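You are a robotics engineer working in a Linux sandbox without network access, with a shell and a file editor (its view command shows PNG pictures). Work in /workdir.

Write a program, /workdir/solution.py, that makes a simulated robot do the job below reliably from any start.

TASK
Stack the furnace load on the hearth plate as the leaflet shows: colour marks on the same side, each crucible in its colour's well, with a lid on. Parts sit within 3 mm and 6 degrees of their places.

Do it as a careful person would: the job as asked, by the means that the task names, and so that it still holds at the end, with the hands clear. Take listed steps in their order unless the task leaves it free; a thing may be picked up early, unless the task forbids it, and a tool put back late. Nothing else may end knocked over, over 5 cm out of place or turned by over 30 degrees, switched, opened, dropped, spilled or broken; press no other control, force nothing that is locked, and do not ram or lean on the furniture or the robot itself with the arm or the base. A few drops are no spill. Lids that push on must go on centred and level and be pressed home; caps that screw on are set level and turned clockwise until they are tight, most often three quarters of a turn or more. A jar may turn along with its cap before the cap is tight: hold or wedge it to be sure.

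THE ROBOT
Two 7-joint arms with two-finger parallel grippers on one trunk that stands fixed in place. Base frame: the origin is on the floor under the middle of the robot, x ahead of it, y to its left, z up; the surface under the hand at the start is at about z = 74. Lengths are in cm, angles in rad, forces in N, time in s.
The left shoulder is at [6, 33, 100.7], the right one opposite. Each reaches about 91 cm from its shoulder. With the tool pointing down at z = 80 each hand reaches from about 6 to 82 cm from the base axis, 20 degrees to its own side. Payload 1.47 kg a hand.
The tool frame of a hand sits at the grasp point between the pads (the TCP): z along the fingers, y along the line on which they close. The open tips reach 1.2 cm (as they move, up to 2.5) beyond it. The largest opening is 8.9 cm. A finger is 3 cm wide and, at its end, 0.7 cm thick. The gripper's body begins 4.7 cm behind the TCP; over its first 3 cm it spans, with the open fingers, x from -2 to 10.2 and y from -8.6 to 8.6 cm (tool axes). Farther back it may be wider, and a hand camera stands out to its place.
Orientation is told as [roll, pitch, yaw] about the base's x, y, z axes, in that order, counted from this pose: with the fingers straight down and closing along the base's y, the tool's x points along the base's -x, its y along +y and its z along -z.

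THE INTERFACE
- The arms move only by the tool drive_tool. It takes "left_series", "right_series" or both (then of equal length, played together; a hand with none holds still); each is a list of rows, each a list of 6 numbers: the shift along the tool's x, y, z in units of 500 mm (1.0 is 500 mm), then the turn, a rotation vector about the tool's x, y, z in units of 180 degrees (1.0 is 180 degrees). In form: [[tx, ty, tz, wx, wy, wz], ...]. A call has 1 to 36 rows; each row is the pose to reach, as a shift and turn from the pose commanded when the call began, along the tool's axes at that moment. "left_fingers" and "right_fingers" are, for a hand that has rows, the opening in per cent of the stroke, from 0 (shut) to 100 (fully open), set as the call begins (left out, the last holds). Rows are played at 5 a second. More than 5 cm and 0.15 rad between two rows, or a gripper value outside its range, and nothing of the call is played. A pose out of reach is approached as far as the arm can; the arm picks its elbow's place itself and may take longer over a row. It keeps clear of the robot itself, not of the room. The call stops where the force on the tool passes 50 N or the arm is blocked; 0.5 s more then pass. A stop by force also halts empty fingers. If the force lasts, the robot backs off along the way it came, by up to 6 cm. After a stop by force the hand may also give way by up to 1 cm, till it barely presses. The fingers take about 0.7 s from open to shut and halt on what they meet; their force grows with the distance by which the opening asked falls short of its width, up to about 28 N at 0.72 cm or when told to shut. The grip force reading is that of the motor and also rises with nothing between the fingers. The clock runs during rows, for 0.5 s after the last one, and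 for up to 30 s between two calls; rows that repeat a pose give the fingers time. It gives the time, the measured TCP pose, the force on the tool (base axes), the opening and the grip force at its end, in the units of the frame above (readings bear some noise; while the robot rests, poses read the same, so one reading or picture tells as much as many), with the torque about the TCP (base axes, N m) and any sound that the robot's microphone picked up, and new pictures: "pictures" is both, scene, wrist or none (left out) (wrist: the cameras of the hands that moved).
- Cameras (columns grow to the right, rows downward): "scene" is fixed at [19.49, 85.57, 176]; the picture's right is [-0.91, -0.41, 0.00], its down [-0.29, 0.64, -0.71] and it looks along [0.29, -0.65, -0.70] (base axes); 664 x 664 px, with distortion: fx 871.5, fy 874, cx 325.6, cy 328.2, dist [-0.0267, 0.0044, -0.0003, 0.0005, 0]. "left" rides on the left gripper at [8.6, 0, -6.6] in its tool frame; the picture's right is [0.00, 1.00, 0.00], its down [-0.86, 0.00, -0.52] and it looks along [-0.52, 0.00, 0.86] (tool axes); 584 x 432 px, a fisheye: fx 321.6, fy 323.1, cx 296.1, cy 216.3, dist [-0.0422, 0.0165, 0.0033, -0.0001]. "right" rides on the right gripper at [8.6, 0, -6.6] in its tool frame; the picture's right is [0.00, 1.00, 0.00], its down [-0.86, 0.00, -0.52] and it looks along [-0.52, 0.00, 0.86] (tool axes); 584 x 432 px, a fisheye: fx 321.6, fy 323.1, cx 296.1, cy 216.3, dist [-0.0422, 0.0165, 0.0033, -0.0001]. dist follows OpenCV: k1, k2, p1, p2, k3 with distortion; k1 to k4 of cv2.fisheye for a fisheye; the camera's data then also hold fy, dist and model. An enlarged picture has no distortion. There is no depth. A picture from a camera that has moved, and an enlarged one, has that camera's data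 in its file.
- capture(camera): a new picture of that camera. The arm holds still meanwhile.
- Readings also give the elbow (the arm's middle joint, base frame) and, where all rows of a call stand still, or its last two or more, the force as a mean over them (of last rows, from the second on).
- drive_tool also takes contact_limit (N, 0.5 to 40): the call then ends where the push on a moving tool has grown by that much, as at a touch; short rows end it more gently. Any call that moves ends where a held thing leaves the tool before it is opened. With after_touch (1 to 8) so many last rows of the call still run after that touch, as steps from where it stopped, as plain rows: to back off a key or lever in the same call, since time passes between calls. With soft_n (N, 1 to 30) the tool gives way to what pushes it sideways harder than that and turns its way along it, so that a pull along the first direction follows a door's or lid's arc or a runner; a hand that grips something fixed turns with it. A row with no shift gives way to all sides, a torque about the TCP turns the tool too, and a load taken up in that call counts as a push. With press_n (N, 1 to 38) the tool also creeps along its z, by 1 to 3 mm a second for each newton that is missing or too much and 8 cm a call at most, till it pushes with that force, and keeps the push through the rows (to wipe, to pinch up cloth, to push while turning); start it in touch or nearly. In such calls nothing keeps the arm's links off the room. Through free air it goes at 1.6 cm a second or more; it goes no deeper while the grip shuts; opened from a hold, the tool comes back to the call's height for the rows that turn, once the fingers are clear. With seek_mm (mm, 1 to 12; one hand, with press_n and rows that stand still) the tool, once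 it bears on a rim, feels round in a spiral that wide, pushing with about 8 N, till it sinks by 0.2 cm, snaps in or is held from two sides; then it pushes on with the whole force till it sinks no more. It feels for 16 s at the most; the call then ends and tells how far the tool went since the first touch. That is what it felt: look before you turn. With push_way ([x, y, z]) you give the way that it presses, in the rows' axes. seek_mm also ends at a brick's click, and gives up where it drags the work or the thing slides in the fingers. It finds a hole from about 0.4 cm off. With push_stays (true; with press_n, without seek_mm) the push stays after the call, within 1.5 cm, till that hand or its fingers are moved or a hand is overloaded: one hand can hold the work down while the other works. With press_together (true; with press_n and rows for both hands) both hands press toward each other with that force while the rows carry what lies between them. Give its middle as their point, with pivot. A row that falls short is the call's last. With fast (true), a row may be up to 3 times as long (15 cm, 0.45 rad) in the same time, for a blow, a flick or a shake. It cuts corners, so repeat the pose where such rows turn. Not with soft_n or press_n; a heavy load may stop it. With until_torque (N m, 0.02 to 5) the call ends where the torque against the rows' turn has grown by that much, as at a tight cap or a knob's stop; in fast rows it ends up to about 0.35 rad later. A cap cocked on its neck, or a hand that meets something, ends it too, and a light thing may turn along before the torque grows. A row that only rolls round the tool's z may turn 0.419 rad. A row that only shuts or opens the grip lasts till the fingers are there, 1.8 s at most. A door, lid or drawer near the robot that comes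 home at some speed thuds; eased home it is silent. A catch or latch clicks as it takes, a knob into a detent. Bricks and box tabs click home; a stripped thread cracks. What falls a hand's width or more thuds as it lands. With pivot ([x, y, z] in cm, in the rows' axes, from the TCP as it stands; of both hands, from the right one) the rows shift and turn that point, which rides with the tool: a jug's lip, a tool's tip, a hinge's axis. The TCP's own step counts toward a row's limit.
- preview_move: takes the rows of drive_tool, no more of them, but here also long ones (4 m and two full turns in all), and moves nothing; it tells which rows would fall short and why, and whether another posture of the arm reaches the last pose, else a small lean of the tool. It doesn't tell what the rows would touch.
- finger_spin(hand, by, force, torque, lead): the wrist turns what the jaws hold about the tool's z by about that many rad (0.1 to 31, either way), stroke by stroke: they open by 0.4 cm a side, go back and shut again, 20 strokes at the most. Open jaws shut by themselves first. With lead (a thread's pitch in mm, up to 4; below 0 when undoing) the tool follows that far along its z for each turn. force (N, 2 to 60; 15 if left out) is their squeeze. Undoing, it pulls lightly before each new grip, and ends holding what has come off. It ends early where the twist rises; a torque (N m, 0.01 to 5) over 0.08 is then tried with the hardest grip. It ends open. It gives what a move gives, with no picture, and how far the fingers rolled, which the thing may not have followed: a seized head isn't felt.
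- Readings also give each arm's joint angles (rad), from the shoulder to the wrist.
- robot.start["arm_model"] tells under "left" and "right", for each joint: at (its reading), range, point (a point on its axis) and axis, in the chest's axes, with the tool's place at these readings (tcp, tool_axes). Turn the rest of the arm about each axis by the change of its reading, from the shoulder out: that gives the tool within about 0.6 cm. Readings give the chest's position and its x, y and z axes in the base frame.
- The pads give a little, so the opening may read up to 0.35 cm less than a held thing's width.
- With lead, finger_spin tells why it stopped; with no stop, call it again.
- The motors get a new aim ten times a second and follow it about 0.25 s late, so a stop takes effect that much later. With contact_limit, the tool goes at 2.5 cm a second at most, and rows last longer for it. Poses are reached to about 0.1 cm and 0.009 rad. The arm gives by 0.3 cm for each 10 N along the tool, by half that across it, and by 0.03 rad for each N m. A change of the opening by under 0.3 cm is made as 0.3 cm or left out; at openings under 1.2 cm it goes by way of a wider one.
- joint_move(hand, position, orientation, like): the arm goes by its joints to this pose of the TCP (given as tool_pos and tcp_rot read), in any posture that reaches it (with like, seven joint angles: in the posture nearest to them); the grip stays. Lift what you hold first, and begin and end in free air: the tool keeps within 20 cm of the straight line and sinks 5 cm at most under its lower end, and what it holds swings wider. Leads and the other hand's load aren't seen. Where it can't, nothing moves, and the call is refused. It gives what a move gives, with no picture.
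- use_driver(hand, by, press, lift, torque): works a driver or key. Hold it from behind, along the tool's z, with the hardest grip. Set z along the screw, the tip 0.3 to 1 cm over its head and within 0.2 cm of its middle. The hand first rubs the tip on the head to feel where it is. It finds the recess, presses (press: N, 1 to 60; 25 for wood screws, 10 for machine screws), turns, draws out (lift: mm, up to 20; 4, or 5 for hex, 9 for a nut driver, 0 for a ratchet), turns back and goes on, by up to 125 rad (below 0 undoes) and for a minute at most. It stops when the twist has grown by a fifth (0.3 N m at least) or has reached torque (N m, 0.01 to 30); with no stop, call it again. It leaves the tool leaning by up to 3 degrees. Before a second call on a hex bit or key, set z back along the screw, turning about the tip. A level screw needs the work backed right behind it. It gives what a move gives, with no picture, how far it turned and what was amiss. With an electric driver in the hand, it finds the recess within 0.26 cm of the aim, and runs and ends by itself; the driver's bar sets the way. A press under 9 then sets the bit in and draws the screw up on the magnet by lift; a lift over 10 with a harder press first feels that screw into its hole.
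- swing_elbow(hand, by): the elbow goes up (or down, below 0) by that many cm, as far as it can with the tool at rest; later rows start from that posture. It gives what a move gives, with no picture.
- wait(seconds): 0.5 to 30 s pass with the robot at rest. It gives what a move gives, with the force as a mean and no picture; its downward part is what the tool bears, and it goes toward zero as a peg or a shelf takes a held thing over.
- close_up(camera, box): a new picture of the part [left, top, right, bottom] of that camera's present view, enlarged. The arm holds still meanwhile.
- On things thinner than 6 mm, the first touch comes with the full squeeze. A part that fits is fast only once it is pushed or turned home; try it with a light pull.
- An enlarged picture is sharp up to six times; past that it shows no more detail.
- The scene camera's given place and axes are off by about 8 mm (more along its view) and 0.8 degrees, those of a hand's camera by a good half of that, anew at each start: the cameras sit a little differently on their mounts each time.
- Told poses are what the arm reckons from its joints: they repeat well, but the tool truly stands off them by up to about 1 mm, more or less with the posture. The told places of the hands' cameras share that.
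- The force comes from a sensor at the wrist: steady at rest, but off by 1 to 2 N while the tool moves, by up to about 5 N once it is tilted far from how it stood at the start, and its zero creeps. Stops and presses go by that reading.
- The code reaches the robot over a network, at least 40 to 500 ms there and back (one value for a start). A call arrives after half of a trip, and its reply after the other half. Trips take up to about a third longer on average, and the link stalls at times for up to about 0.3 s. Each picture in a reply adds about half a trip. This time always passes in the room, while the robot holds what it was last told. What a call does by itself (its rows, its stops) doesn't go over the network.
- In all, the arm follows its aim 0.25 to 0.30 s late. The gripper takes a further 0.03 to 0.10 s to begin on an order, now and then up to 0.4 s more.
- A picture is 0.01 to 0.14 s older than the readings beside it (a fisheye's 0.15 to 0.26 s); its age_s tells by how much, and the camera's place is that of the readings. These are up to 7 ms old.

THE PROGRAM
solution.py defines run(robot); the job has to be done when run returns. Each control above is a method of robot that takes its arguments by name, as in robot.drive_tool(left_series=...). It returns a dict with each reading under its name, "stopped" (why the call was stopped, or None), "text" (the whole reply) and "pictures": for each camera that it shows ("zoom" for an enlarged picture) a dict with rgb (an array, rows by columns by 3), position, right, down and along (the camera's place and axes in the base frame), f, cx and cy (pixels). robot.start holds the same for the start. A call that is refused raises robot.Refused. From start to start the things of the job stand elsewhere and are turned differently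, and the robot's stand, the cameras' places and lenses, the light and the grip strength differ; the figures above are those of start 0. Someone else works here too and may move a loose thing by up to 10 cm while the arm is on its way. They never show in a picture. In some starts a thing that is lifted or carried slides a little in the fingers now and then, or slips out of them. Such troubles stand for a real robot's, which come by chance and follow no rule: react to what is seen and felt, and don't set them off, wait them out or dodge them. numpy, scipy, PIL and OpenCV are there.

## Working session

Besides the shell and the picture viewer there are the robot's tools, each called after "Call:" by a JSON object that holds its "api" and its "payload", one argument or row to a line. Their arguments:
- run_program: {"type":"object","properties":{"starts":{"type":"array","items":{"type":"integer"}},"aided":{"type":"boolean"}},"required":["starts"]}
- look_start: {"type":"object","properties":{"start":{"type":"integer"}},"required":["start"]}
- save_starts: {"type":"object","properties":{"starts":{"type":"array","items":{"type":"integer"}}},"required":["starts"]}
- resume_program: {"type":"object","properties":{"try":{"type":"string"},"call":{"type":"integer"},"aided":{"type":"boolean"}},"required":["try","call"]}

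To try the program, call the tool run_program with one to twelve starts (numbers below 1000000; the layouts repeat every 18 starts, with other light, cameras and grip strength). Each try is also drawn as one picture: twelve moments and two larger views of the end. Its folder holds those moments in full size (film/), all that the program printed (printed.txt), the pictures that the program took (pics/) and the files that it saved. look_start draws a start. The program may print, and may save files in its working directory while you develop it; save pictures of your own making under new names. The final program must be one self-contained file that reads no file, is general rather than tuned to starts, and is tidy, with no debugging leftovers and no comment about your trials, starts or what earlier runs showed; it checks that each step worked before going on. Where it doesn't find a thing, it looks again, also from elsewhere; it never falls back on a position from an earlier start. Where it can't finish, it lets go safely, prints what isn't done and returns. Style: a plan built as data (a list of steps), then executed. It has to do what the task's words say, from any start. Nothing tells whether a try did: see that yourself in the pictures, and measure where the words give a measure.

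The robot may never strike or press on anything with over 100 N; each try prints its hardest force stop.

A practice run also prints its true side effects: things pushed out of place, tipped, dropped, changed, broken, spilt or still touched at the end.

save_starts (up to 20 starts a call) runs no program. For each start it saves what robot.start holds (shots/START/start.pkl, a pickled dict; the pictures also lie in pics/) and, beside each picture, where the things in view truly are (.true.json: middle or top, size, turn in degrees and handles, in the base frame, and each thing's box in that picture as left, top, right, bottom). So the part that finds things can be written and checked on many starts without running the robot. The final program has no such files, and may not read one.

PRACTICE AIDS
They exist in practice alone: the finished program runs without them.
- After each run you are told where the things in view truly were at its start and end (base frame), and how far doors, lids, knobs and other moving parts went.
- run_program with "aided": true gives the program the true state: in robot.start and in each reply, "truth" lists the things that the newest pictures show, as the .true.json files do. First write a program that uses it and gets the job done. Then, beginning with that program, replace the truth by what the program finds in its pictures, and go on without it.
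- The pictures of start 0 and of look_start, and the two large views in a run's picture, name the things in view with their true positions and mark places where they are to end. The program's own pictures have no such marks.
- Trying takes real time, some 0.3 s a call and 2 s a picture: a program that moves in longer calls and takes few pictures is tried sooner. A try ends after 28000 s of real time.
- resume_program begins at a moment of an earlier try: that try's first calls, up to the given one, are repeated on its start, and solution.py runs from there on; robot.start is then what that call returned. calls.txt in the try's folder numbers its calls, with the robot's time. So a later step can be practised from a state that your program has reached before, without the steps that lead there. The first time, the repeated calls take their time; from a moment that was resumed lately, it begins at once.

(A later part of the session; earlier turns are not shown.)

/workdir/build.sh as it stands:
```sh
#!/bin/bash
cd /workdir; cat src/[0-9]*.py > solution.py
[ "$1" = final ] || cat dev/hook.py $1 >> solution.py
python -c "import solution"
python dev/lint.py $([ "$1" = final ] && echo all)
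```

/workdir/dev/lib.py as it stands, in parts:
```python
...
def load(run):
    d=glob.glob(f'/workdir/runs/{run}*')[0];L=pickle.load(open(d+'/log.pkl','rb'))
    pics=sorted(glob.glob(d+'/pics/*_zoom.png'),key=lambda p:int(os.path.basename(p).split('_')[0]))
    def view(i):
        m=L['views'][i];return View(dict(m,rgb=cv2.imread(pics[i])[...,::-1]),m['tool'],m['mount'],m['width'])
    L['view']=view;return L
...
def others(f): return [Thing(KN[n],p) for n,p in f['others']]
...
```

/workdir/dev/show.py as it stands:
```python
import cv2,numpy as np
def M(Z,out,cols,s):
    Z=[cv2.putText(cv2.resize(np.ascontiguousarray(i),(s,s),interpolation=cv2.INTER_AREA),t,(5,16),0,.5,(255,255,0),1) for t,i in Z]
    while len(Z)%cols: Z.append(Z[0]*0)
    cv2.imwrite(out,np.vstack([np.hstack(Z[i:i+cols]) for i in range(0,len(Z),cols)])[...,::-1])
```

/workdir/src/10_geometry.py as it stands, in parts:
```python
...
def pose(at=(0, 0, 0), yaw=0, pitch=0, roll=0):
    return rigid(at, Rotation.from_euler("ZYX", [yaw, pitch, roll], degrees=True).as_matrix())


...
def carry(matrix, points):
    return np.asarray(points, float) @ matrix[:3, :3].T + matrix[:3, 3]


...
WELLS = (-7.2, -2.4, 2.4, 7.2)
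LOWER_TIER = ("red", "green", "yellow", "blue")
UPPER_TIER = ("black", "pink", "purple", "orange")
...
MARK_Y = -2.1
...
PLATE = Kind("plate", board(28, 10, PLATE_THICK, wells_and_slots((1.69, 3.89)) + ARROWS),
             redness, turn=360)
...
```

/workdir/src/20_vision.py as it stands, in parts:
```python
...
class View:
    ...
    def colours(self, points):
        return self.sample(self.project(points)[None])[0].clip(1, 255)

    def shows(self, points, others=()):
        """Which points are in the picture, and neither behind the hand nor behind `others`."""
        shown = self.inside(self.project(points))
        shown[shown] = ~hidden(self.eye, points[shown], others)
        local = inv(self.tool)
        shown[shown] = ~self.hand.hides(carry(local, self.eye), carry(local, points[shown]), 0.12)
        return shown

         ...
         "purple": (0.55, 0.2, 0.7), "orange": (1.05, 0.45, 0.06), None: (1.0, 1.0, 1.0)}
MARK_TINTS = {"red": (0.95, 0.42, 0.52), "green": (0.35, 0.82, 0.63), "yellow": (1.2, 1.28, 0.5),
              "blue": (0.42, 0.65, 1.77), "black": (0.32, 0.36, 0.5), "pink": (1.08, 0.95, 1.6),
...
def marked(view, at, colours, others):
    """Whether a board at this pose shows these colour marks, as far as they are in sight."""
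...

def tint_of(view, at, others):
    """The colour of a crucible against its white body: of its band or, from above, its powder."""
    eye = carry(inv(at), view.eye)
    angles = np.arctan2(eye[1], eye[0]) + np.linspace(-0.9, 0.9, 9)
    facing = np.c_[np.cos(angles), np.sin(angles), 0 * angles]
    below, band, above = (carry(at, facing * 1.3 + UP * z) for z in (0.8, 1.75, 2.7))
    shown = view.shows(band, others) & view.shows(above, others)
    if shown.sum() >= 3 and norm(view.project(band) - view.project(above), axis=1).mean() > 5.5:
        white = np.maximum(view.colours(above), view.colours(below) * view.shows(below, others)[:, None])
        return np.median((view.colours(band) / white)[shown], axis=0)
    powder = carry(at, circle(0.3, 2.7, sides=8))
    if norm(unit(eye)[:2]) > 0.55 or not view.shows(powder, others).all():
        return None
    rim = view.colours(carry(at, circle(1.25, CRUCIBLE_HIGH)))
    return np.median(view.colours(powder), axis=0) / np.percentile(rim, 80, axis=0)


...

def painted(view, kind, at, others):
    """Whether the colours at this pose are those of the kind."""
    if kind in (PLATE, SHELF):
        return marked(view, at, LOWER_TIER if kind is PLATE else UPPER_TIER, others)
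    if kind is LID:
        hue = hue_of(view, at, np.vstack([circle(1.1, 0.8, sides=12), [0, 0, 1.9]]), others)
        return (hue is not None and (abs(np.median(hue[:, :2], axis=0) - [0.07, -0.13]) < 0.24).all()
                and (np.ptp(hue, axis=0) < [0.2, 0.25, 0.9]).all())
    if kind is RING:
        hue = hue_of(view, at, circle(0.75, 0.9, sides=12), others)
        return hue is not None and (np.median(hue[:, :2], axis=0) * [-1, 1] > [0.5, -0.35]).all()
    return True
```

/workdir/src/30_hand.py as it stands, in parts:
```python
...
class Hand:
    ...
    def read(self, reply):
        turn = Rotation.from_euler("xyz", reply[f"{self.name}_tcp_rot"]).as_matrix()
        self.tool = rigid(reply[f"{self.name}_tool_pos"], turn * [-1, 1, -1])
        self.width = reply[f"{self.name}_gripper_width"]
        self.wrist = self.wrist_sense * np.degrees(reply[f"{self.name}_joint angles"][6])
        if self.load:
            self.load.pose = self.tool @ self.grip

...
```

View /workdir/v/a.png

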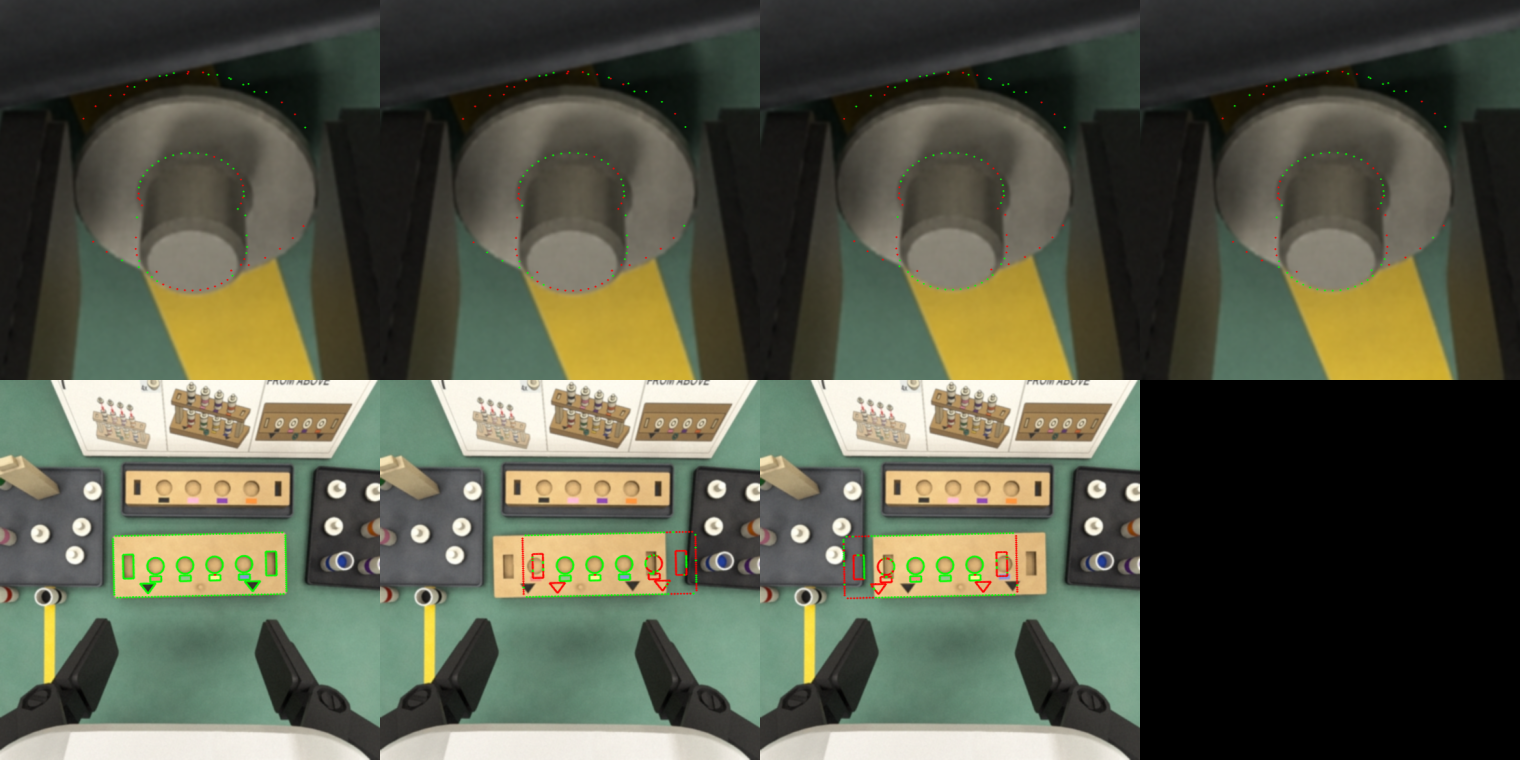

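```bash
cd /workdir/dev; cat > t28.py <<'E'
from lib import *
import json
rows=[]
for s in range(18):
    st=pickle.load(open(f'/workdir/shots/{s}/start.pkl','rb'));p=st['pictures']['scene']
    T=json.load(open(glob.glob(f'/workdir/shots/{s}/**/*scene.true.json',recursive=True)[0]))
    T=T if isinstance(T,list) else T.get('things',T)
    if s==0: print(T[0])
    ims=[]
    for t in T:
        if t['name'] in('hearth plate','kiln shelf'):
            at=pose((*t['middle'][:2],76.2 if 'plate' in t['name'] else 75.7),[v for k,v in t.items() if 'turn' in k][0])
            xs,ys=np.meshgrid(np.linspace(-14,14,190),np.linspace(5,-6,72))
            P=carry(at,np.dstack([xs,ys,0*xs]))-p['position']
            u=np.dstack([P@p['right'],P@p['down']])/(P@p['along'])[...,None]*p['f']+[p['cx'],p['cy']]
            ims.append(cv2.remap(p['rgb'],u.astype(np.float32),None,cv2.INTER_CUBIC))
    while len(ims)<2: ims.append(np.zeros((72,190,3),np.uint8))
    rows.append(np.vstack(ims))
cv2.imwrite('/workdir/v/a.png',np.vstack([np.hstack(rows[i:i+6]) for i in(0,6,12)])[...,::-1])
E
python t28.py
```

```text
{'name': 'hearth plate', 'centre': [55.9, -3.4, 75.5], 'size': [28.0, 10.0, 2.6], 'yaw': -93.0, 'tilt': 0, 'foot_top_z': [74.2, 76.8], 'box': [264, 310, 360, 423]}Traceback (most recent call last):
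  File "/workdir/dev/t28.py", line 12, in <module>
    at=pose((*t['middle'][:2],76.2 if 'plate' in t['name'] else 75.7),[v for k,v in t.items() if 'turn' in k][0])
              ~^^^^^^^^^^
KeyError: 'middle'
```

View /workdir/v/a.png

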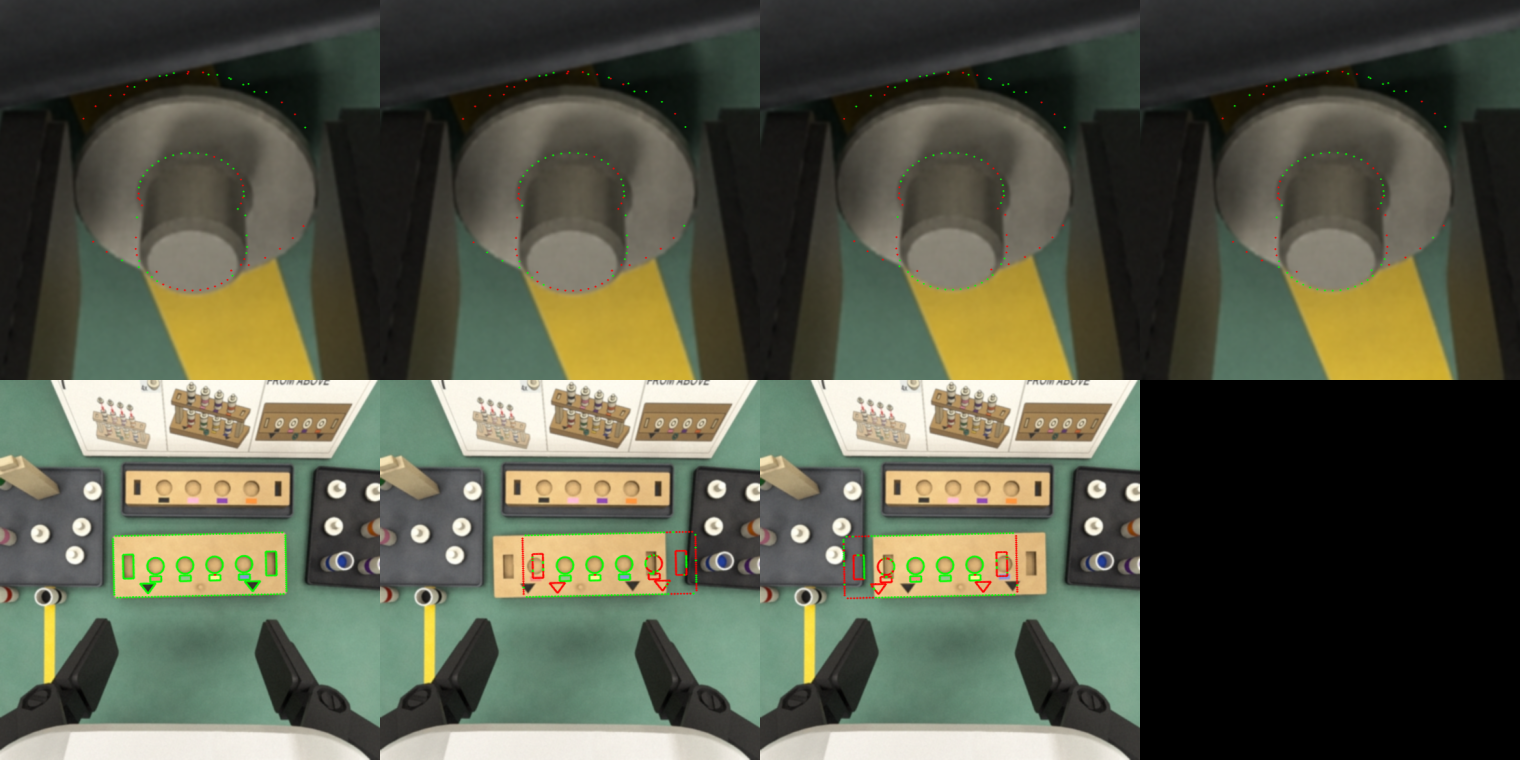

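```bash
cd /workdir/dev; sed -i "s/t\['middle'\]/t['centre']/; s/\[v for k,v in t.items() if 'turn' in k\]\[0\]/t['yaw']/; /if s==0/d" t28.py; python t28.py && echo ok
```

```text
ok
```

View /workdir/v/a.png

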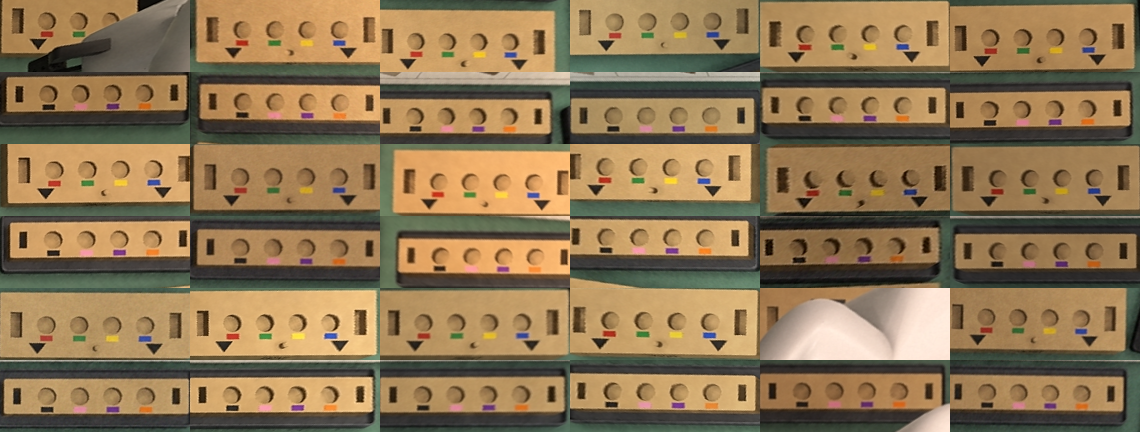

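```bash
cd /workdir; python - <<'E'
import re
f='src/20_vision.py'; s=open(f).read()
a=s.index('MARK_TINTS = {'); b=s.index('def tint_of(')
s=s[:a].rstrip('\n')+'\n\n\n'+s[b:]
s=s.replace('''def painted(view, kind, at, others):''','''def marking(view, at, others):
    """How much a board at this pose stands out from its bare surface where the marks belong."""
    marks, bare = (carry(at, [(x - aside * np.sign(x), MARK_Y, 0) for x in WELLS]) for aside in (0, 1.5))
    shown = view.shows(marks, others) & view.shows(bare, others)
    contrast = norm(np.log(view.colours(marks) / view.colours(bare)), axis=1)
    return contrast[shown].mean() if shown.any() else 0.15


def painted(view, kind, at, others):''')
s=s.replace("return marked(view, at, LOWER_TIER if kind is PLATE else UPPER_TIER, others)","return marking(view, at, others) >= marking(view, at @ pose(yaw=180), others)")
open(f,'w').write(s)
E
./build.sh; cd dev; cat > t29.py <<'E'
from lib import *
for run in ('012_start12','010_start3','010_start2','010_start0'):
    L=load(run);R=[]
    for f in L['fits']:
        if f['kind'] in('plate','shelf') and f['support']>.85 and f['who'][0] in('measure','find_plate'):
            v=L['view'](f['view']);R.append(f"{f['kind'][0]}{f['view']}:{marking(v,f['pose'],others(f)):.2f}/{marking(v,f['pose']@pose(yaw=180),others(f)):.2f}")
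    print(run,*R[:24])
E
python t29.py
```

```text
012_start12 p0:0.46/0.04 p3:1.10/0.04 s14:1.10/0.05 s21:1.03/0.03 s22:1.07/0.03 s60:1.17/0.03 p87:0.48/0.06 p88:0.46/0.48 p88:0.46/0.13 p89:0.57/0.03 s91:0.82/0.06 s92:1.00/0.15 p137:0.15/0.15 p137:0.15/0.15 p137:0.15/0.15
010_start3 p0:0.63/0.04 s11:1.19/0.05 s73:0.97/0.03 s74:0.58/0.14
010_start2 p0:0.65/0.04 s11:1.08/0.05 s34:1.10/0.06 s76:0.95/0.05
010_start0 p0:0.91/0.03 s11:1.17/0.04 s14:1.31/0.05 s70:0.59/0.05
```

```bash
cd /workdir; ls; cat build.sh; wc -l src/*.py dev/*.py; ls runs | tail -20
```

```text
build.sh
dev
pics
runs
shots
solution.py
src
start0
v
#!/bin/bash
cd /workdir; cat src/[0-9]*.py > solution.py
[ "$1" = final ] || cat dev/hook.py $1 >> solution.py
python -c "import solution"
python dev/lint.py $([ "$1" = final ] && echo all)
   332 src/10_geometry.py
   227 src/20_vision.py
   152 src/30_hand.py
   163 src/40_bench.py
   452 src/50_work.py
    51 dev/ba.py
    47 dev/base.py
    12 dev/e1.py
    34 dev/e2.py
    28 dev/e3.py
    42 dev/e4.py
    26 dev/e5.py
    81 dev/hook.py
    29 dev/kin.py
    47 dev/lib.py
    27 dev/lint.py
    14 dev/mont.py
    40 dev/prof.py
     5 dev/show.py
    12 dev/t1.py
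    17 dev/t10.py
    12 dev/t11.py
     8 dev/t12.py
    17 dev/t13.py
    22 dev/t14.py
     8 dev/t15.py
     6 dev/t2.py
    13 dev/t20.py
    11 dev/t21.py
    13 dev/t22.py
     9 dev/t23.py
    11 dev/t24.py
     8 dev/t25.py
    10 dev/t26.py
    17 dev/t27.py
    18 dev/t28.py
     7 dev/t29.py
    27 dev/t3.py
    39 dev/t4.py
    17 dev/t5.py
    25 dev/t6.py
    29 dev/t7.py
     9 dev/t8.py
    16 dev/t9.py
    49 dev/vis0.py
  2239 total
008_start13
008_start16
008_start3
008_start7
009_start0
009_start2
010_start0
010_start12
010_start2
010_start3
011_start1
011_start10
011_start11
011_start12
011_start17
011_start4
011_start5
011_start8
012_start12
013_start12
```

```bash
cd /workdir; cat src/10_geometry.py src/20_vision.py
```

```text
"""Stack the furnace load on the hearth plate, in the order of the leaflet.

Everything is found with the hand cameras, by fitting the edges of known shapes to enlarged
pictures. Lengths are in cm, angles in degrees; a pose is a 4 x 4 matrix in the base frame.
"""
from collections import Counter
from dataclasses import dataclass
from functools import lru_cache
from itertools import product

import cv2
import numpy as np
from numpy.linalg import inv, norm
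from scipy.optimize import least_squares
from scipy.spatial import ConvexHull
from scipy.spatial.transform import Rotation


class Trouble(Exception):
    """A try at a step failed; a fresh look and another try may help."""


class Dropped(Trouble):
    """The load has left the fingers."""


# ---------------------------------------------------------------- poses

UP = np.array([0.0, 0.0, 1.0])
FLIP = np.diag([1.0, -1.0, -1.0, 1.0])


def rigid(at, rotation):
    matrix = np.eye(4)
    matrix[:3, :3], matrix[:3, 3] = rotation, at
    return matrix


def pose(at=(0, 0, 0), yaw=0, pitch=0, roll=0):
    return rigid(at, Rotation.from_euler("ZYX", [yaw, pitch, roll], degrees=True).as_matrix())


def tool_pose(at, yaw, lean=0, roll=0):
    """The camera stands out towards `yaw`; `lean` swings the fingers that way too."""
    return pose(at, yaw, -lean, roll) @ FLIP


def shifted(matrix, by):
    return rigid(matrix[:3, 3] + by, matrix[:3, :3])


def raised(matrix, by):
    return shifted(matrix, UP * by)


def carry(matrix, points):
    return np.asarray(points, float) @ matrix[:3, :3].T + matrix[:3, 3]


def unit(vectors):
    return vectors / np.maximum(norm(vectors, axis=-1, keepdims=True), 1e-9)


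def wrap(angle):
    return (angle + 180) % 360 - 180


def yaw_of(matrix):
    return np.degrees(np.arctan2(matrix[1, 0], matrix[0, 0]))


def tilt_of(matrix):
    return np.degrees(np.arccos(np.clip(matrix[2, 2], -1, 1)))


def angle_between(a, b):
    return np.degrees(Rotation.from_matrix(a[:3, :3].T @ b[:3, :3]).magnitude())


def distance(a, b):
    return norm(a[:3, 3] - b[:3, 3])


# ---------------------------------------------------------------- shapes

def circle(radius, z, x=0.0, y=0.0, sides=40):
    angles = np.arange(sides) * 2 * np.pi / sides
    return np.c_[x + radius * np.cos(angles), y + radius * np.sin(angles), np.full(sides, z)]


def oblong(length, width, z, x=0.0, y=0.0):
    corners = np.array([[-1, -1, 0], [1, -1, 0], [1, 1, 0], [-1, 1, 0]])
    return corners * [length / 2, width / 2, 0] + [x, y, z]


def cuboid(xs, ys, zs):
    return np.array(list(product(xs, ys, zs)), float)


def drum(radius, low, high, x=0.0, y=0.0):
    return np.vstack([circle(radius, z, x, y, sides=16) for z in (low, high)])


def along(starts, ends, side_a, side_b, mark, spacing=0.22, trim=0.12):
    """Edge samples, in rows of: point, tangent, normals of the two faces, mark, clearness."""
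    rows = []
    for start, end, a, b in zip(starts, ends, side_a, side_b):
        length = norm(end - start)
        count = int(min(length / spacing, 12 + 1.5 * length))
        steps = np.linspace(trim, length - trim, count) / length if count > 1 else [0.5]
        rows += [np.r_[start + (end - start) * s, (end - start) / length, a, b, mark, 1]
                 for s in steps]
    return np.array(rows).reshape(-1, 14)


def loft(rings, marks=None, first=-UP, rails=True):
    """Edge samples of the surface through `rings`, which begins with a face normal to `first`.

    An edge shows where it is an outline. The rings in `marks` show anyway: +1 where the surface
    turns brighter there, -1 where it turns darker.
    """
    marks = marks or {}
    sides = len(rings[0])
    faces = [np.tile(first, (sides, 1))]
    faces += [unit(np.cross(np.roll(low, -1, 0) - low, high - low))
              for low, high in zip(rings, rings[1:])]
    faces.append(np.tile(UP, (sides, 1)))
    edges = [along(ring, np.roll(ring, -1, 0), faces[i + 1], faces[i], marks.get(i, 0))
             for i, ring in enumerate(rings)]
    for low, high, face in zip(rings, rings[1:], faces[1:]):
        if rails and norm(high[0] - low[0]) > 0.4:
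            edges.append(along(low, high, np.roll(face, 1, 0), face, 0))
    return np.vstack(edges)


def lathe(profile, marks=None, first=-UP):
    return loft([circle(radius, z) for radius, z in profile], marks, first)


def inlay(outline):
    return loft([np.asarray(outline, float)], {0: -1}, first=UP)


def faint(edges):
    """Edges that help where they show, but may well not show."""
    return np.c_[edges[:, :13], np.zeros(len(edges))]


def planes_of(points):
    return np.unique(ConvexHull(points).equations.round(4), axis=0)


def thinned(points, spacing):
    """The indices of one point for each cell of that size."""
    return np.unique((points / spacing).round(), axis=0, return_index=True)[1]


def skin_of(corners):
    """Points spread over a convex lump, its corners among them."""
    weights = np.array([(a, b, 8 - a - b) for a in range(9) for b in range(9 - a)]) / 8
    points = (weights @ corners[ConvexHull(corners).simplices]).reshape(-1, 3)
    return np.vstack([corners, points[thinned(points, max(0.6, np.ptp(corners, axis=0).max() / 8))]])


class Shape:
    """Edges for the cameras, and convex lumps for hiding and colliding."""

    def __init__(self, edges, lumps):
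        self.edges = np.vstack(edges) if edges else None
        self.planes = [planes_of(lump) for lump in lumps]
        self.corners = np.vstack(lumps)
        self.skin = np.vstack([skin_of(lump) for lump in lumps])
        self.middle = (self.corners.min(0) + self.corners.max(0)) / 2
        self.radius = norm(self.corners - self.middle, axis=1).max()

    def depth(self, points):
        """About how far outside the shape these points of its own frame are."""
        return np.min([(points @ p[:, :3].T + p[:, 3]).max(-1) for p in self.planes], axis=0)

    def hides(self, eye, points, grown):
        hidden = np.zeros(len(points), bool)
        for planes in self.planes:
            start = planes[:, :3] @ eye + planes[:, 3] - grown
            slope = (points - eye) @ planes[:, :3].T
            cross = -start / np.where(abs(slope) < 1e-9, 1e-9, slope)
            enter = np.where(slope < 0, cross, 0).max(1)
            hidden |= (0 < enter) & (enter < np.where(slope >= 0, cross, 1).min(1).clip(max=1))
        return hidden

    def outline(self, eye):
        """The edge samples that `eye` sees: points, tangents with the body left, clearness."""
        points, tangents, marks = self.edges[:, :3], self.edges[:, 3:6], self.edges[:, 12]
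        left = (self.edges[:, 6:9] * (eye - points)).sum(1) > 0
        right = (self.edges[:, 9:12] * (eye - points)).sum(1) > 0
        signs = np.where(left & right, marks, left.astype(float) - right)
        shown = signs != 0
        shown[shown] = ~self.hides(eye, points[shown], -0.08)
        return points[shown], (tangents * signs[:, None])[shown], self.edges[shown, 13] > 0


def tip_length(width):
    """How far the finger tips reach beyond the TCP: they swing on links as they shut."""
    return np.sqrt(5.33 ** 2 - ((width - 1.9) / 2) ** 2) - 2.84


@lru_cache(maxsize=None)
def gripper(width):
    """The hand in its tool frame: body, plug, camera, wrist and the two fingers."""
    tip, half = tip_length(width), width / 2
    lumps = [cuboid((-2.7, 2.7), (-5.1, 5.1), (-15, -4.4)),
             cuboid((-5, -2.7), (-1.8, 1.8), (-11.5, -7.3)),
             cuboid((6.5, 10.3), (-1.4, 1.4), (-9.5, -5.2)), drum(4.7, -28, -15)]
    finger = [np.vstack([cuboid((-across, across), (0, 0.7), (-back,))
                         for across, back in ((1.2, 0), (1.49, 0.12), (1.6, 0.4), (1.6, 4))]),
              cuboid((-0.8, 0.8), (0.7, 1.4), (-4, -0.85)),
              cuboid((-1.5, 1.5), (0.2, 1.7), (-6.5, -4)),
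              np.vstack([cuboid((-1, 1), (1.7,), (-7, -4.2)), cuboid((-1, 1), (4.5,), (-9, -6))])]
    return Shape([], lumps + [(lump + [0, half, tip]) * [1, side, 1]
                              for lump in finger for side in (-1, 1)])


# ---------------------------------------------------------------- the parts

def whiteness(image):
    return image.min(-1)


def redness(image):
    return image[..., 0]


def tealness(image):
    return image[..., 1:].min(-1) - image[..., 0]


@dataclass(eq=False)
class Kind:
    """A sort of thing, and how it is handled."""
    name: str
    shape: Shape
    key: callable           # the mix of colours in which it stands out bright
    count: int = 1          # how many there are
    turn: int = 15          # it is the same when turned by this angle
    grips: tuple = ()       # ways to hold it: yaw of the tool, width between the pads
    grip_height: float = 0  # where on it the pads end
    leeway: float = 1.1     # how much wider the fingers open to go round it
    sink: float = 0         # how deep it goes into its place

    @property
    def round(self):
        return self.turn < 180


WELLS = (-7.2, -2.4, 2.4, 7.2)
LOWER_TIER = ("red", "green", "yellow", "blue")
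UPPER_TIER = ("black", "pink", "purple", "orange")
SLOTS = (-11.6, 11.6)
PEG = (0.0, -3.5, 0.0)
MARK_Y = -2.1
PLATE_THICK, SHELF_THICK = 2.0, 1.1
CRUCIBLE_HIGH, SHOULDER_HIGH = 3.6, 6.8


def board(length, width, thick, details):
    """A flat thing. Its origin is the middle of its top."""
    rim = oblong(length, width, 0)
    outline = along(rim, np.roll(rim, -1, 0), [UP] * 4,
                    [(0, -1, 0), (1, 0, 0), (0, 1, 0), (-1, 0, 0)], 1, trim=0.5)
    return Shape([outline, *details],
                 [cuboid((-length / 2, length / 2), (-width / 2, width / 2), (-thick, 0))])


def wells_and_slots(slot):
    """The details of the plate and of the shelf. Their colour marks lie towards -y."""
    return ([inlay(circle(1.35, -0.06, x)) for x in WELLS]
            + [inlay(oblong(1.8, 0.9, 0.01, x, MARK_Y)) for x in WELLS]
            + [inlay(oblong(*slot, 0, x)) for x in SLOTS])


ARROWS = [inlay([(x - 1.26, -2.82, 0), (x, -4.47, 0), (x + 1.26, -2.82, 0)]) for x in (-8.5, 8.5)]
LEAFLET = Kind("leaflet", board(42, 29.7, 0.3, []), whiteness, turn=360)
LEAFLET.shape.edges = LEAFLET.shape.edges[LEAFLET.shape.edges[:, 1] < -6]   # seen from above: its foot
PLATE = Kind("plate", board(28, 10, PLATE_THICK, wells_and_slots((1.69, 3.89)) + ARROWS),
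             redness, turn=360)
SHELF = Kind("shelf", board(27, 5.4, SHELF_THICK, wells_and_slots((1.09, 2.48))), redness,
             turn=360, grips=((0, 5.4), (180, 5.4)), grip_height=-0.92, leeway=0.9, sink=0.9)
PROP = Kind("prop", Shape(
    [loft([oblong(1.6, 3.8, 0), oblong(1.6, 3.8, SHOULDER_HIGH)], {1: 1}),
     faint(loft([oblong(1.0, 2.4, SHOULDER_HIGH), oblong(1.0, 2.4, 7.55), oblong(0.7, 2.1, 7.7)],
                first=UP))],
    [cuboid((-0.8, 0.8), (-1.9, 1.9), (0, SHOULDER_HIGH)),
     cuboid((-0.5, 0.5), (-1.2, 1.2), (SHOULDER_HIGH, 7.7))]),
    redness, count=2, turn=180, grips=((90, 1.6), (0, 3.8)), grip_height=4.4, sink=0.8)
CRUCIBLE = Kind("crucible", Shape(
    [lathe([(1.19, 0), (1.25, 0.08), (1.295, 1.3), (1.34, 2.19), (1.375, 3.56), (1.325, 3.61),
            (1.2, 3.61), (1.15, 3.56), (1.15, 3.3)], {2: -1, 3: 1, 7: -1})],
    [np.vstack([circle(1.26, 0, sides=16), circle(1.38, CRUCIBLE_HIGH, sides=16)])]),
    whiteness, count=8, grips=((0, 2.7),), grip_height=1.7, sink=0.5)
KNOB = faint(lathe([(0.605, 0.97), (0.605, 1.81), (0.545, 1.92)], {0: -1}, first=UP))
LID_LUMPS = [drum(1.09, 0, 0.62), drum(1.5, 0.62, 0.92), drum(0.6, 0.92, 1.9)]
LID = Kind("lid", Shape(
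    [faint(lathe([(0.98, 0), (1.09, 0.12), (1.09, 0.66)])),
     lathe([(1.485, 0.66), (1.485, 0.87), (0.6, 0.97)]), KNOB], LID_LUMPS),
    whiteness, count=8, grips=((0, 1.2),), grip_height=1.1, leeway=1.7, sink=0.62)
# Against a white crucible, only the upper edge of a lid's brim shows.
SEATED_LID = Shape([lathe([(1.485, 0.85), (1.485, 0.87), (0.6, 0.97)]), KNOB], LID_LUMPS)
RING = Kind("ring", Shape(
    [lathe([(0.95, 0), (1.0, 0.05), (1.0, 0.85), (0.95, 0.9), (0.55, 0.9), (0.47, 0.82),
            (0.47, 0.6)], {2: 1})],
    [drum(1.0, 0, 0.9)]),
    tealness, grips=((0, 2.0),), grip_height=0.2, sink=0.7)


@dataclass(eq=False)
class Thing:
    kind: Kind
    pose: np.ndarray
    colour: str = None
    misses: int = 0     # how often the fingers have failed to take it

    @property
    def middle(self):
        return carry(self.pose, self.kind.shape.middle)

    @property
    def heights(self):
        return carry(self.pose, self.kind.shape.corners)[:, 2]

    def gap(self, points):
        """About how far the nearest of these points is from the thing, up to 3 cm."""
        near = points[norm(points - self.middle, axis=1) < self.kind.shape.radius + 3]
        return self.kind.shape.depth(carry(inv(self.pose), near)).min(initial=3)


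# ---------------------------------------------------------------- vision

class View:
    """An enlarged picture of a hand's camera, with the pose of that hand."""

    def __init__(self, picture, tool, mount, width):
        self.image = cv2.GaussianBlur(picture["rgb"].astype(np.float32), (0, 0), 0.7)
        self.focal = picture["f"]
        self.centre = np.array([picture["cx"], picture["cy"]]) - 0.5
        self.tool, self.hand = tool, gripper(round(width, 1))
        self.fields = {}
        self.use(mount)

    def use(self, mount):
        self.camera = self.tool @ mount
        self.eye = self.camera[:3, 3]

    def project(self, points):
        local = (points - self.eye) @ self.camera[:3, :3]
        return local[..., :2] / np.maximum(local[..., 2:], 0.1) * self.focal + self.centre

    def inside(self, pixels, border=4):
        return ((pixels > border) & (pixels < np.array(self.image.shape[1::-1]) - border)).all(-1)

    def scale(self, point):
        """Pixels to a cm at that point."""
        return self.focal / max((point - self.eye) @ self.camera[:3, 2], 5)

    def sample(self, pixels):
        return cv2.remap(self.image, pixels.astype(np.float32), None, cv2.INTER_CUBIC,
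                         borderMode=cv2.BORDER_REPLICATE)

    def colours(self, points):
        return self.sample(self.project(points)[None])[0].clip(1, 255)

    def shows(self, points, others=()):
        """Which points are in the picture, and neither behind the hand nor behind `others`."""
        shown = self.inside(self.project(points))
        shown[shown] = ~hidden(self.eye, points[shown], others)
        local = inv(self.tool)
        shown[shown] = ~self.hand.hides(carry(local, self.eye), carry(local, points[shown]), 0.12)
        return shown

    def field(self, key, blur):
        """The direction in which the key brightens, as unit vectors at clear edges."""
        if (key, blur) not in self.fields:
            smooth = cv2.GaussianBlur(key(np.log(self.image + 12)), (0, 0), blur)
            slope = np.dstack(np.gradient(smooth)[::-1]) * blur
            self.fields[key, blur] = slope / np.hypot(norm(slope, axis=2, keepdims=True), 0.05)
        return self.fields[key, blur]

    def outline(self, shape, at):
        points, tangents, clear = shape.outline(carry(inv(at), self.eye))
        return carry(at, points), tangents @ at[:3, :3].T, clear

    def lefts(self, points, tangents):
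        """Pixels of edge samples, and the picture's direction to the left of each edge."""
        pixels = self.project(points)
        ahead = unit(self.project(points + 0.01 * tangents) - pixels)
        return pixels, np.c_[ahead[:, 1], -ahead[:, 0]]

    def snap(self, pixels, normals, reach):
        """Offset along each normal of the best edge within `reach` pixels, and its contrast."""
        steps = np.arange(-reach - 1.5, reach + 1.6, 0.5)
        line = pixels[:, None] + steps[:, None] * normals[:, None]
        aside = (normals[:, ::-1] * [1, -1])[:, None]
        profile = sum(self.sample(line + k * aside) for k in (-1.2, 0, 1.2)) / 3
        slope = norm(profile[:, 2:] - profile[:, :-2], axis=2)
        peak = (slope[:, 1:-1] >= slope[:, :-2]) & (slope[:, 1:-1] > slope[:, 2:])
        liking = np.exp(-(steps[2:-2] / reach) ** 2)
        best = np.argmax(peak * np.sqrt(slope[:, 1:-1]) * liking, axis=1)
        rows = np.arange(len(pixels))
        before, top, after = (slope[rows, best + k] for k in range(3))
        offset = 0.25 * (before - after) / np.minimum(before - 2 * top + after, -1e-6)
        level = norm(profile[rows, best + 2], axis=1) + 40
        return steps[best + 2] + offset.clip(-0.5, 0.5), peak[rows, best] * top / level


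def hidden(eye, points, things):
    behind = np.zeros(len(points), bool)
    for thing in things:
        if len(points) and (norm(np.cross(unit(points - eye), thing.middle - eye), axis=1).min()
                            < thing.kind.shape.radius):
            local = inv(thing.pose)
            behind |= thing.kind.shape.hides(carry(local, eye), carry(local, points), 0.04)
    return behind


@dataclass
class Fit:
    pose: np.ndarray
    support: float = 0.0    # the share of the edges in sight that the picture bears out
    share: float = 0.0      # the share of the edges that are in sight


def fit(view, shape, start, slack, others=(), reach=0.3, axes=np.eye(4)):
    """Move a shape from `start` till its edges lie on those of the picture.

    `slack` says how readily it shifts along and turns about the `axes`; `reach` is how far off
    the start may be.
    """
    at, axes = start.copy(), axes[:3, :3]
    stiffness = 1 / (np.r_[slack[:3], np.radians(slack[3:])] + 1e-6) ** 2
    moved = np.zeros(6)
    scale = view.scale(carry(at, shape.middle))
    blur = max(0.35, 0.01 * scale)
    for search in np.geomspace(max(reach * scale, 2.5), 2, 5):
        points, tangents, clear = view.outline(shape, at)
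        shown = view.shows(points, others)
        if shown.sum() < 12:
            return Fit(start)
        points = points[shown]
        pixels, normals = view.lefts(points, tangents[shown])
        offsets, contrast = view.snap(pixels, normals, search)
        pivot = carry(at, shape.middle)
        motions = [np.broadcast_to(axis, points.shape) for axis in axes.T]
        motions += [np.cross(axis, points - pivot) for axis in axes.T]
        rates = np.stack([((view.project(points + 1e-3 * motion) - pixels) * normals).sum(1) / 1e-3
                          for motion in motions], axis=1)
        trust = np.clip(contrast / 0.03, 0, 1) ** 2 * 0.1 / blur ** 2
        step = np.zeros(6)
        for spread in np.geomspace(search, max(0.2 * search, 1.5 * blur), 5):
            misfit = offsets - rates @ step
            weighted = rates.T * trust / (1 + (misfit / spread) ** 2) ** 2
            step = np.linalg.solve(weighted @ rates + np.diag(stiffness),
                                   weighted @ offsets - stiffness * moved)
        moved += step
        turn = Rotation.from_rotvec(axes @ step[3:]).as_matrix()
        at = rigid(pivot + axes @ step[:3] - turn @ pivot, turn) @ at
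    found = (abs(offsets - rates @ step) < 2.5 * blur) & (contrast > 0.012)
    counted = clear[shown] | found
    return Fit(at, found.sum() / max(counted.sum(), 1), shown.mean())


def best_of(fits):
    return max(fits, key=lambda found: found.support * min(found.share, 0.3), default=Fit(None))


def scan(view, kind, rests, middle, span, step):
    """Try the poses `rests` all over a square round `middle`; give the best matches with scores."""
    field = view.field(kind.key, round(max(0.6 * step * view.scale(middle), 1), 1))
    tiles = int(np.ceil(span / (10 * step)))
    ticks = (np.arange(20 * tiles) - 10 * tiles) * step
    grid = middle + np.stack(np.meshgrid(ticks, ticks, 0), -1)[:, :, 0]
    scores = np.zeros((len(rests), *grid.shape[:2]), np.float32)
    for row, column in product(range(0, len(ticks), 20), repeat=2):
        tile = np.s_[row:row + 20, column:column + 20]
        spots = grid[tile].reshape(-1, 3)
        if not view.inside(view.project(spots)).any():
            continue
        for rest, score in zip(rests, scores):
            points, tangents, clear = view.outline(kind.shape, shifted(rest, spots.mean(0)))
            if clear.sum() < 12:
                continue
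            kept = np.flatnonzero(clear)[thinned(points[clear], max(step, kind.shape.radius / 9))]
            normals = view.lefts(points[kept], tangents[kept])[1]
            pixels = view.project(points[kept] - spots.mean(0) + spots[:, None])
            slopes = cv2.remap(field, pixels.astype(np.float32), None, cv2.INTER_LINEAR)
            score[tile] = np.einsum("spk,pk->s", slopes, normals).reshape(20, 20) / len(kept)
    best = scores.max(0)
    peaks = np.argwhere((best == cv2.dilate(best, np.ones((7, 7)))) & (best > 0.3))
    return sorted(((best[r, c], shifted(rests[scores[:, r, c].argmax()], grid[r, c]))
                   for r, c in peaks), key=lambda match: -match[0])


TINTS = {"red": (0.71, 0.15, 0.08), "green": (0.17, 0.51, 0.22), "yellow": (1.05, 0.87, 0.1),
         "blue": (0.11, 0.28, 0.85), "black": (0.09, 0.08, 0.08), "pink": (1.0, 0.6, 0.82),
         "purple": (0.55, 0.2, 0.7), "orange": (1.05, 0.45, 0.06), None: (1.0, 1.0, 1.0)}


def tint_of(view, at, others):
    """The colour of a crucible against its white body: of its band or, from above, its powder."""
    eye = carry(inv(at), view.eye)
    angles = np.arctan2(eye[1], eye[0]) + np.linspace(-0.9, 0.9, 9)
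    facing = np.c_[np.cos(angles), np.sin(angles), 0 * angles]
    below, band, above = (carry(at, facing * 1.3 + UP * z) for z in (0.8, 1.75, 2.7))
    shown = view.shows(band, others) & view.shows(above, others)
    if shown.sum() >= 3 and norm(view.project(band) - view.project(above), axis=1).mean() > 5.5:
        white = np.maximum(view.colours(above), view.colours(below) * view.shows(below, others)[:, None])
        return np.median((view.colours(band) / white)[shown], axis=0)
    powder = carry(at, circle(0.3, 2.7, sides=8))
    if norm(unit(eye)[:2]) > 0.55 or not view.shows(powder, others).all():
        return None
    rim = view.colours(carry(at, circle(1.25, CRUCIBLE_HIGH)))
    return np.median(view.colours(powder), axis=0) / np.percentile(rim, 80, axis=0)


def colour_of(view, at, others):
    tint = tint_of(view, at, others)
    if tint is None:
        return None
    return min(TINTS, key=lambda name: min(norm(tint - light * np.add(TINTS[name], haze))
                                           for light in (0.85, 1, 1.1) for haze in (0, 0.08)))


def hue_of(view, at, points, others):
    """Logs of red and of blue over green at these points of a thing, with the brightness."""
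    points = carry(at, points)
    shown = view.shows(points, others)
    if shown.sum() < 3:
        return None
    red, green, blue = np.log(view.colours(points[shown])).T
    return np.c_[red - green, blue - green, green]


def marking(view, at, others):
    """How much a board at this pose stands out from its bare surface where the marks belong."""
    marks, bare = (carry(at, [(x - aside * np.sign(x), MARK_Y, 0) for x in WELLS]) for aside in (0, 1.5))
    shown = view.shows(marks, others) & view.shows(bare, others)
    contrast = norm(np.log(view.colours(marks) / view.colours(bare)), axis=1)
    return contrast[shown].mean() if shown.any() else 0.15


def painted(view, kind, at, others):
    """Whether the colours at this pose are those of the kind."""
    if kind in (PLATE, SHELF):
        return marking(view, at, others) >= marking(view, at @ pose(yaw=180), others)
    if kind is LID:
        hue = hue_of(view, at, np.vstack([circle(1.1, 0.8, sides=12), [0, 0, 1.9]]), others)
        return (hue is not None and (abs(np.median(hue[:, :2], axis=0) - [0.07, -0.13]) < 0.24).all()
                and (np.ptp(hue, axis=0) < [0.2, 0.25, 0.9]).all())
    if kind is RING:
        hue = hue_of(view, at, circle(0.75, 0.9, sides=12), others)
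        return hue is not None and (np.median(hue[:, :2], axis=0) * [-1, 1] > [0.5, -0.35]).all()
    return True
```

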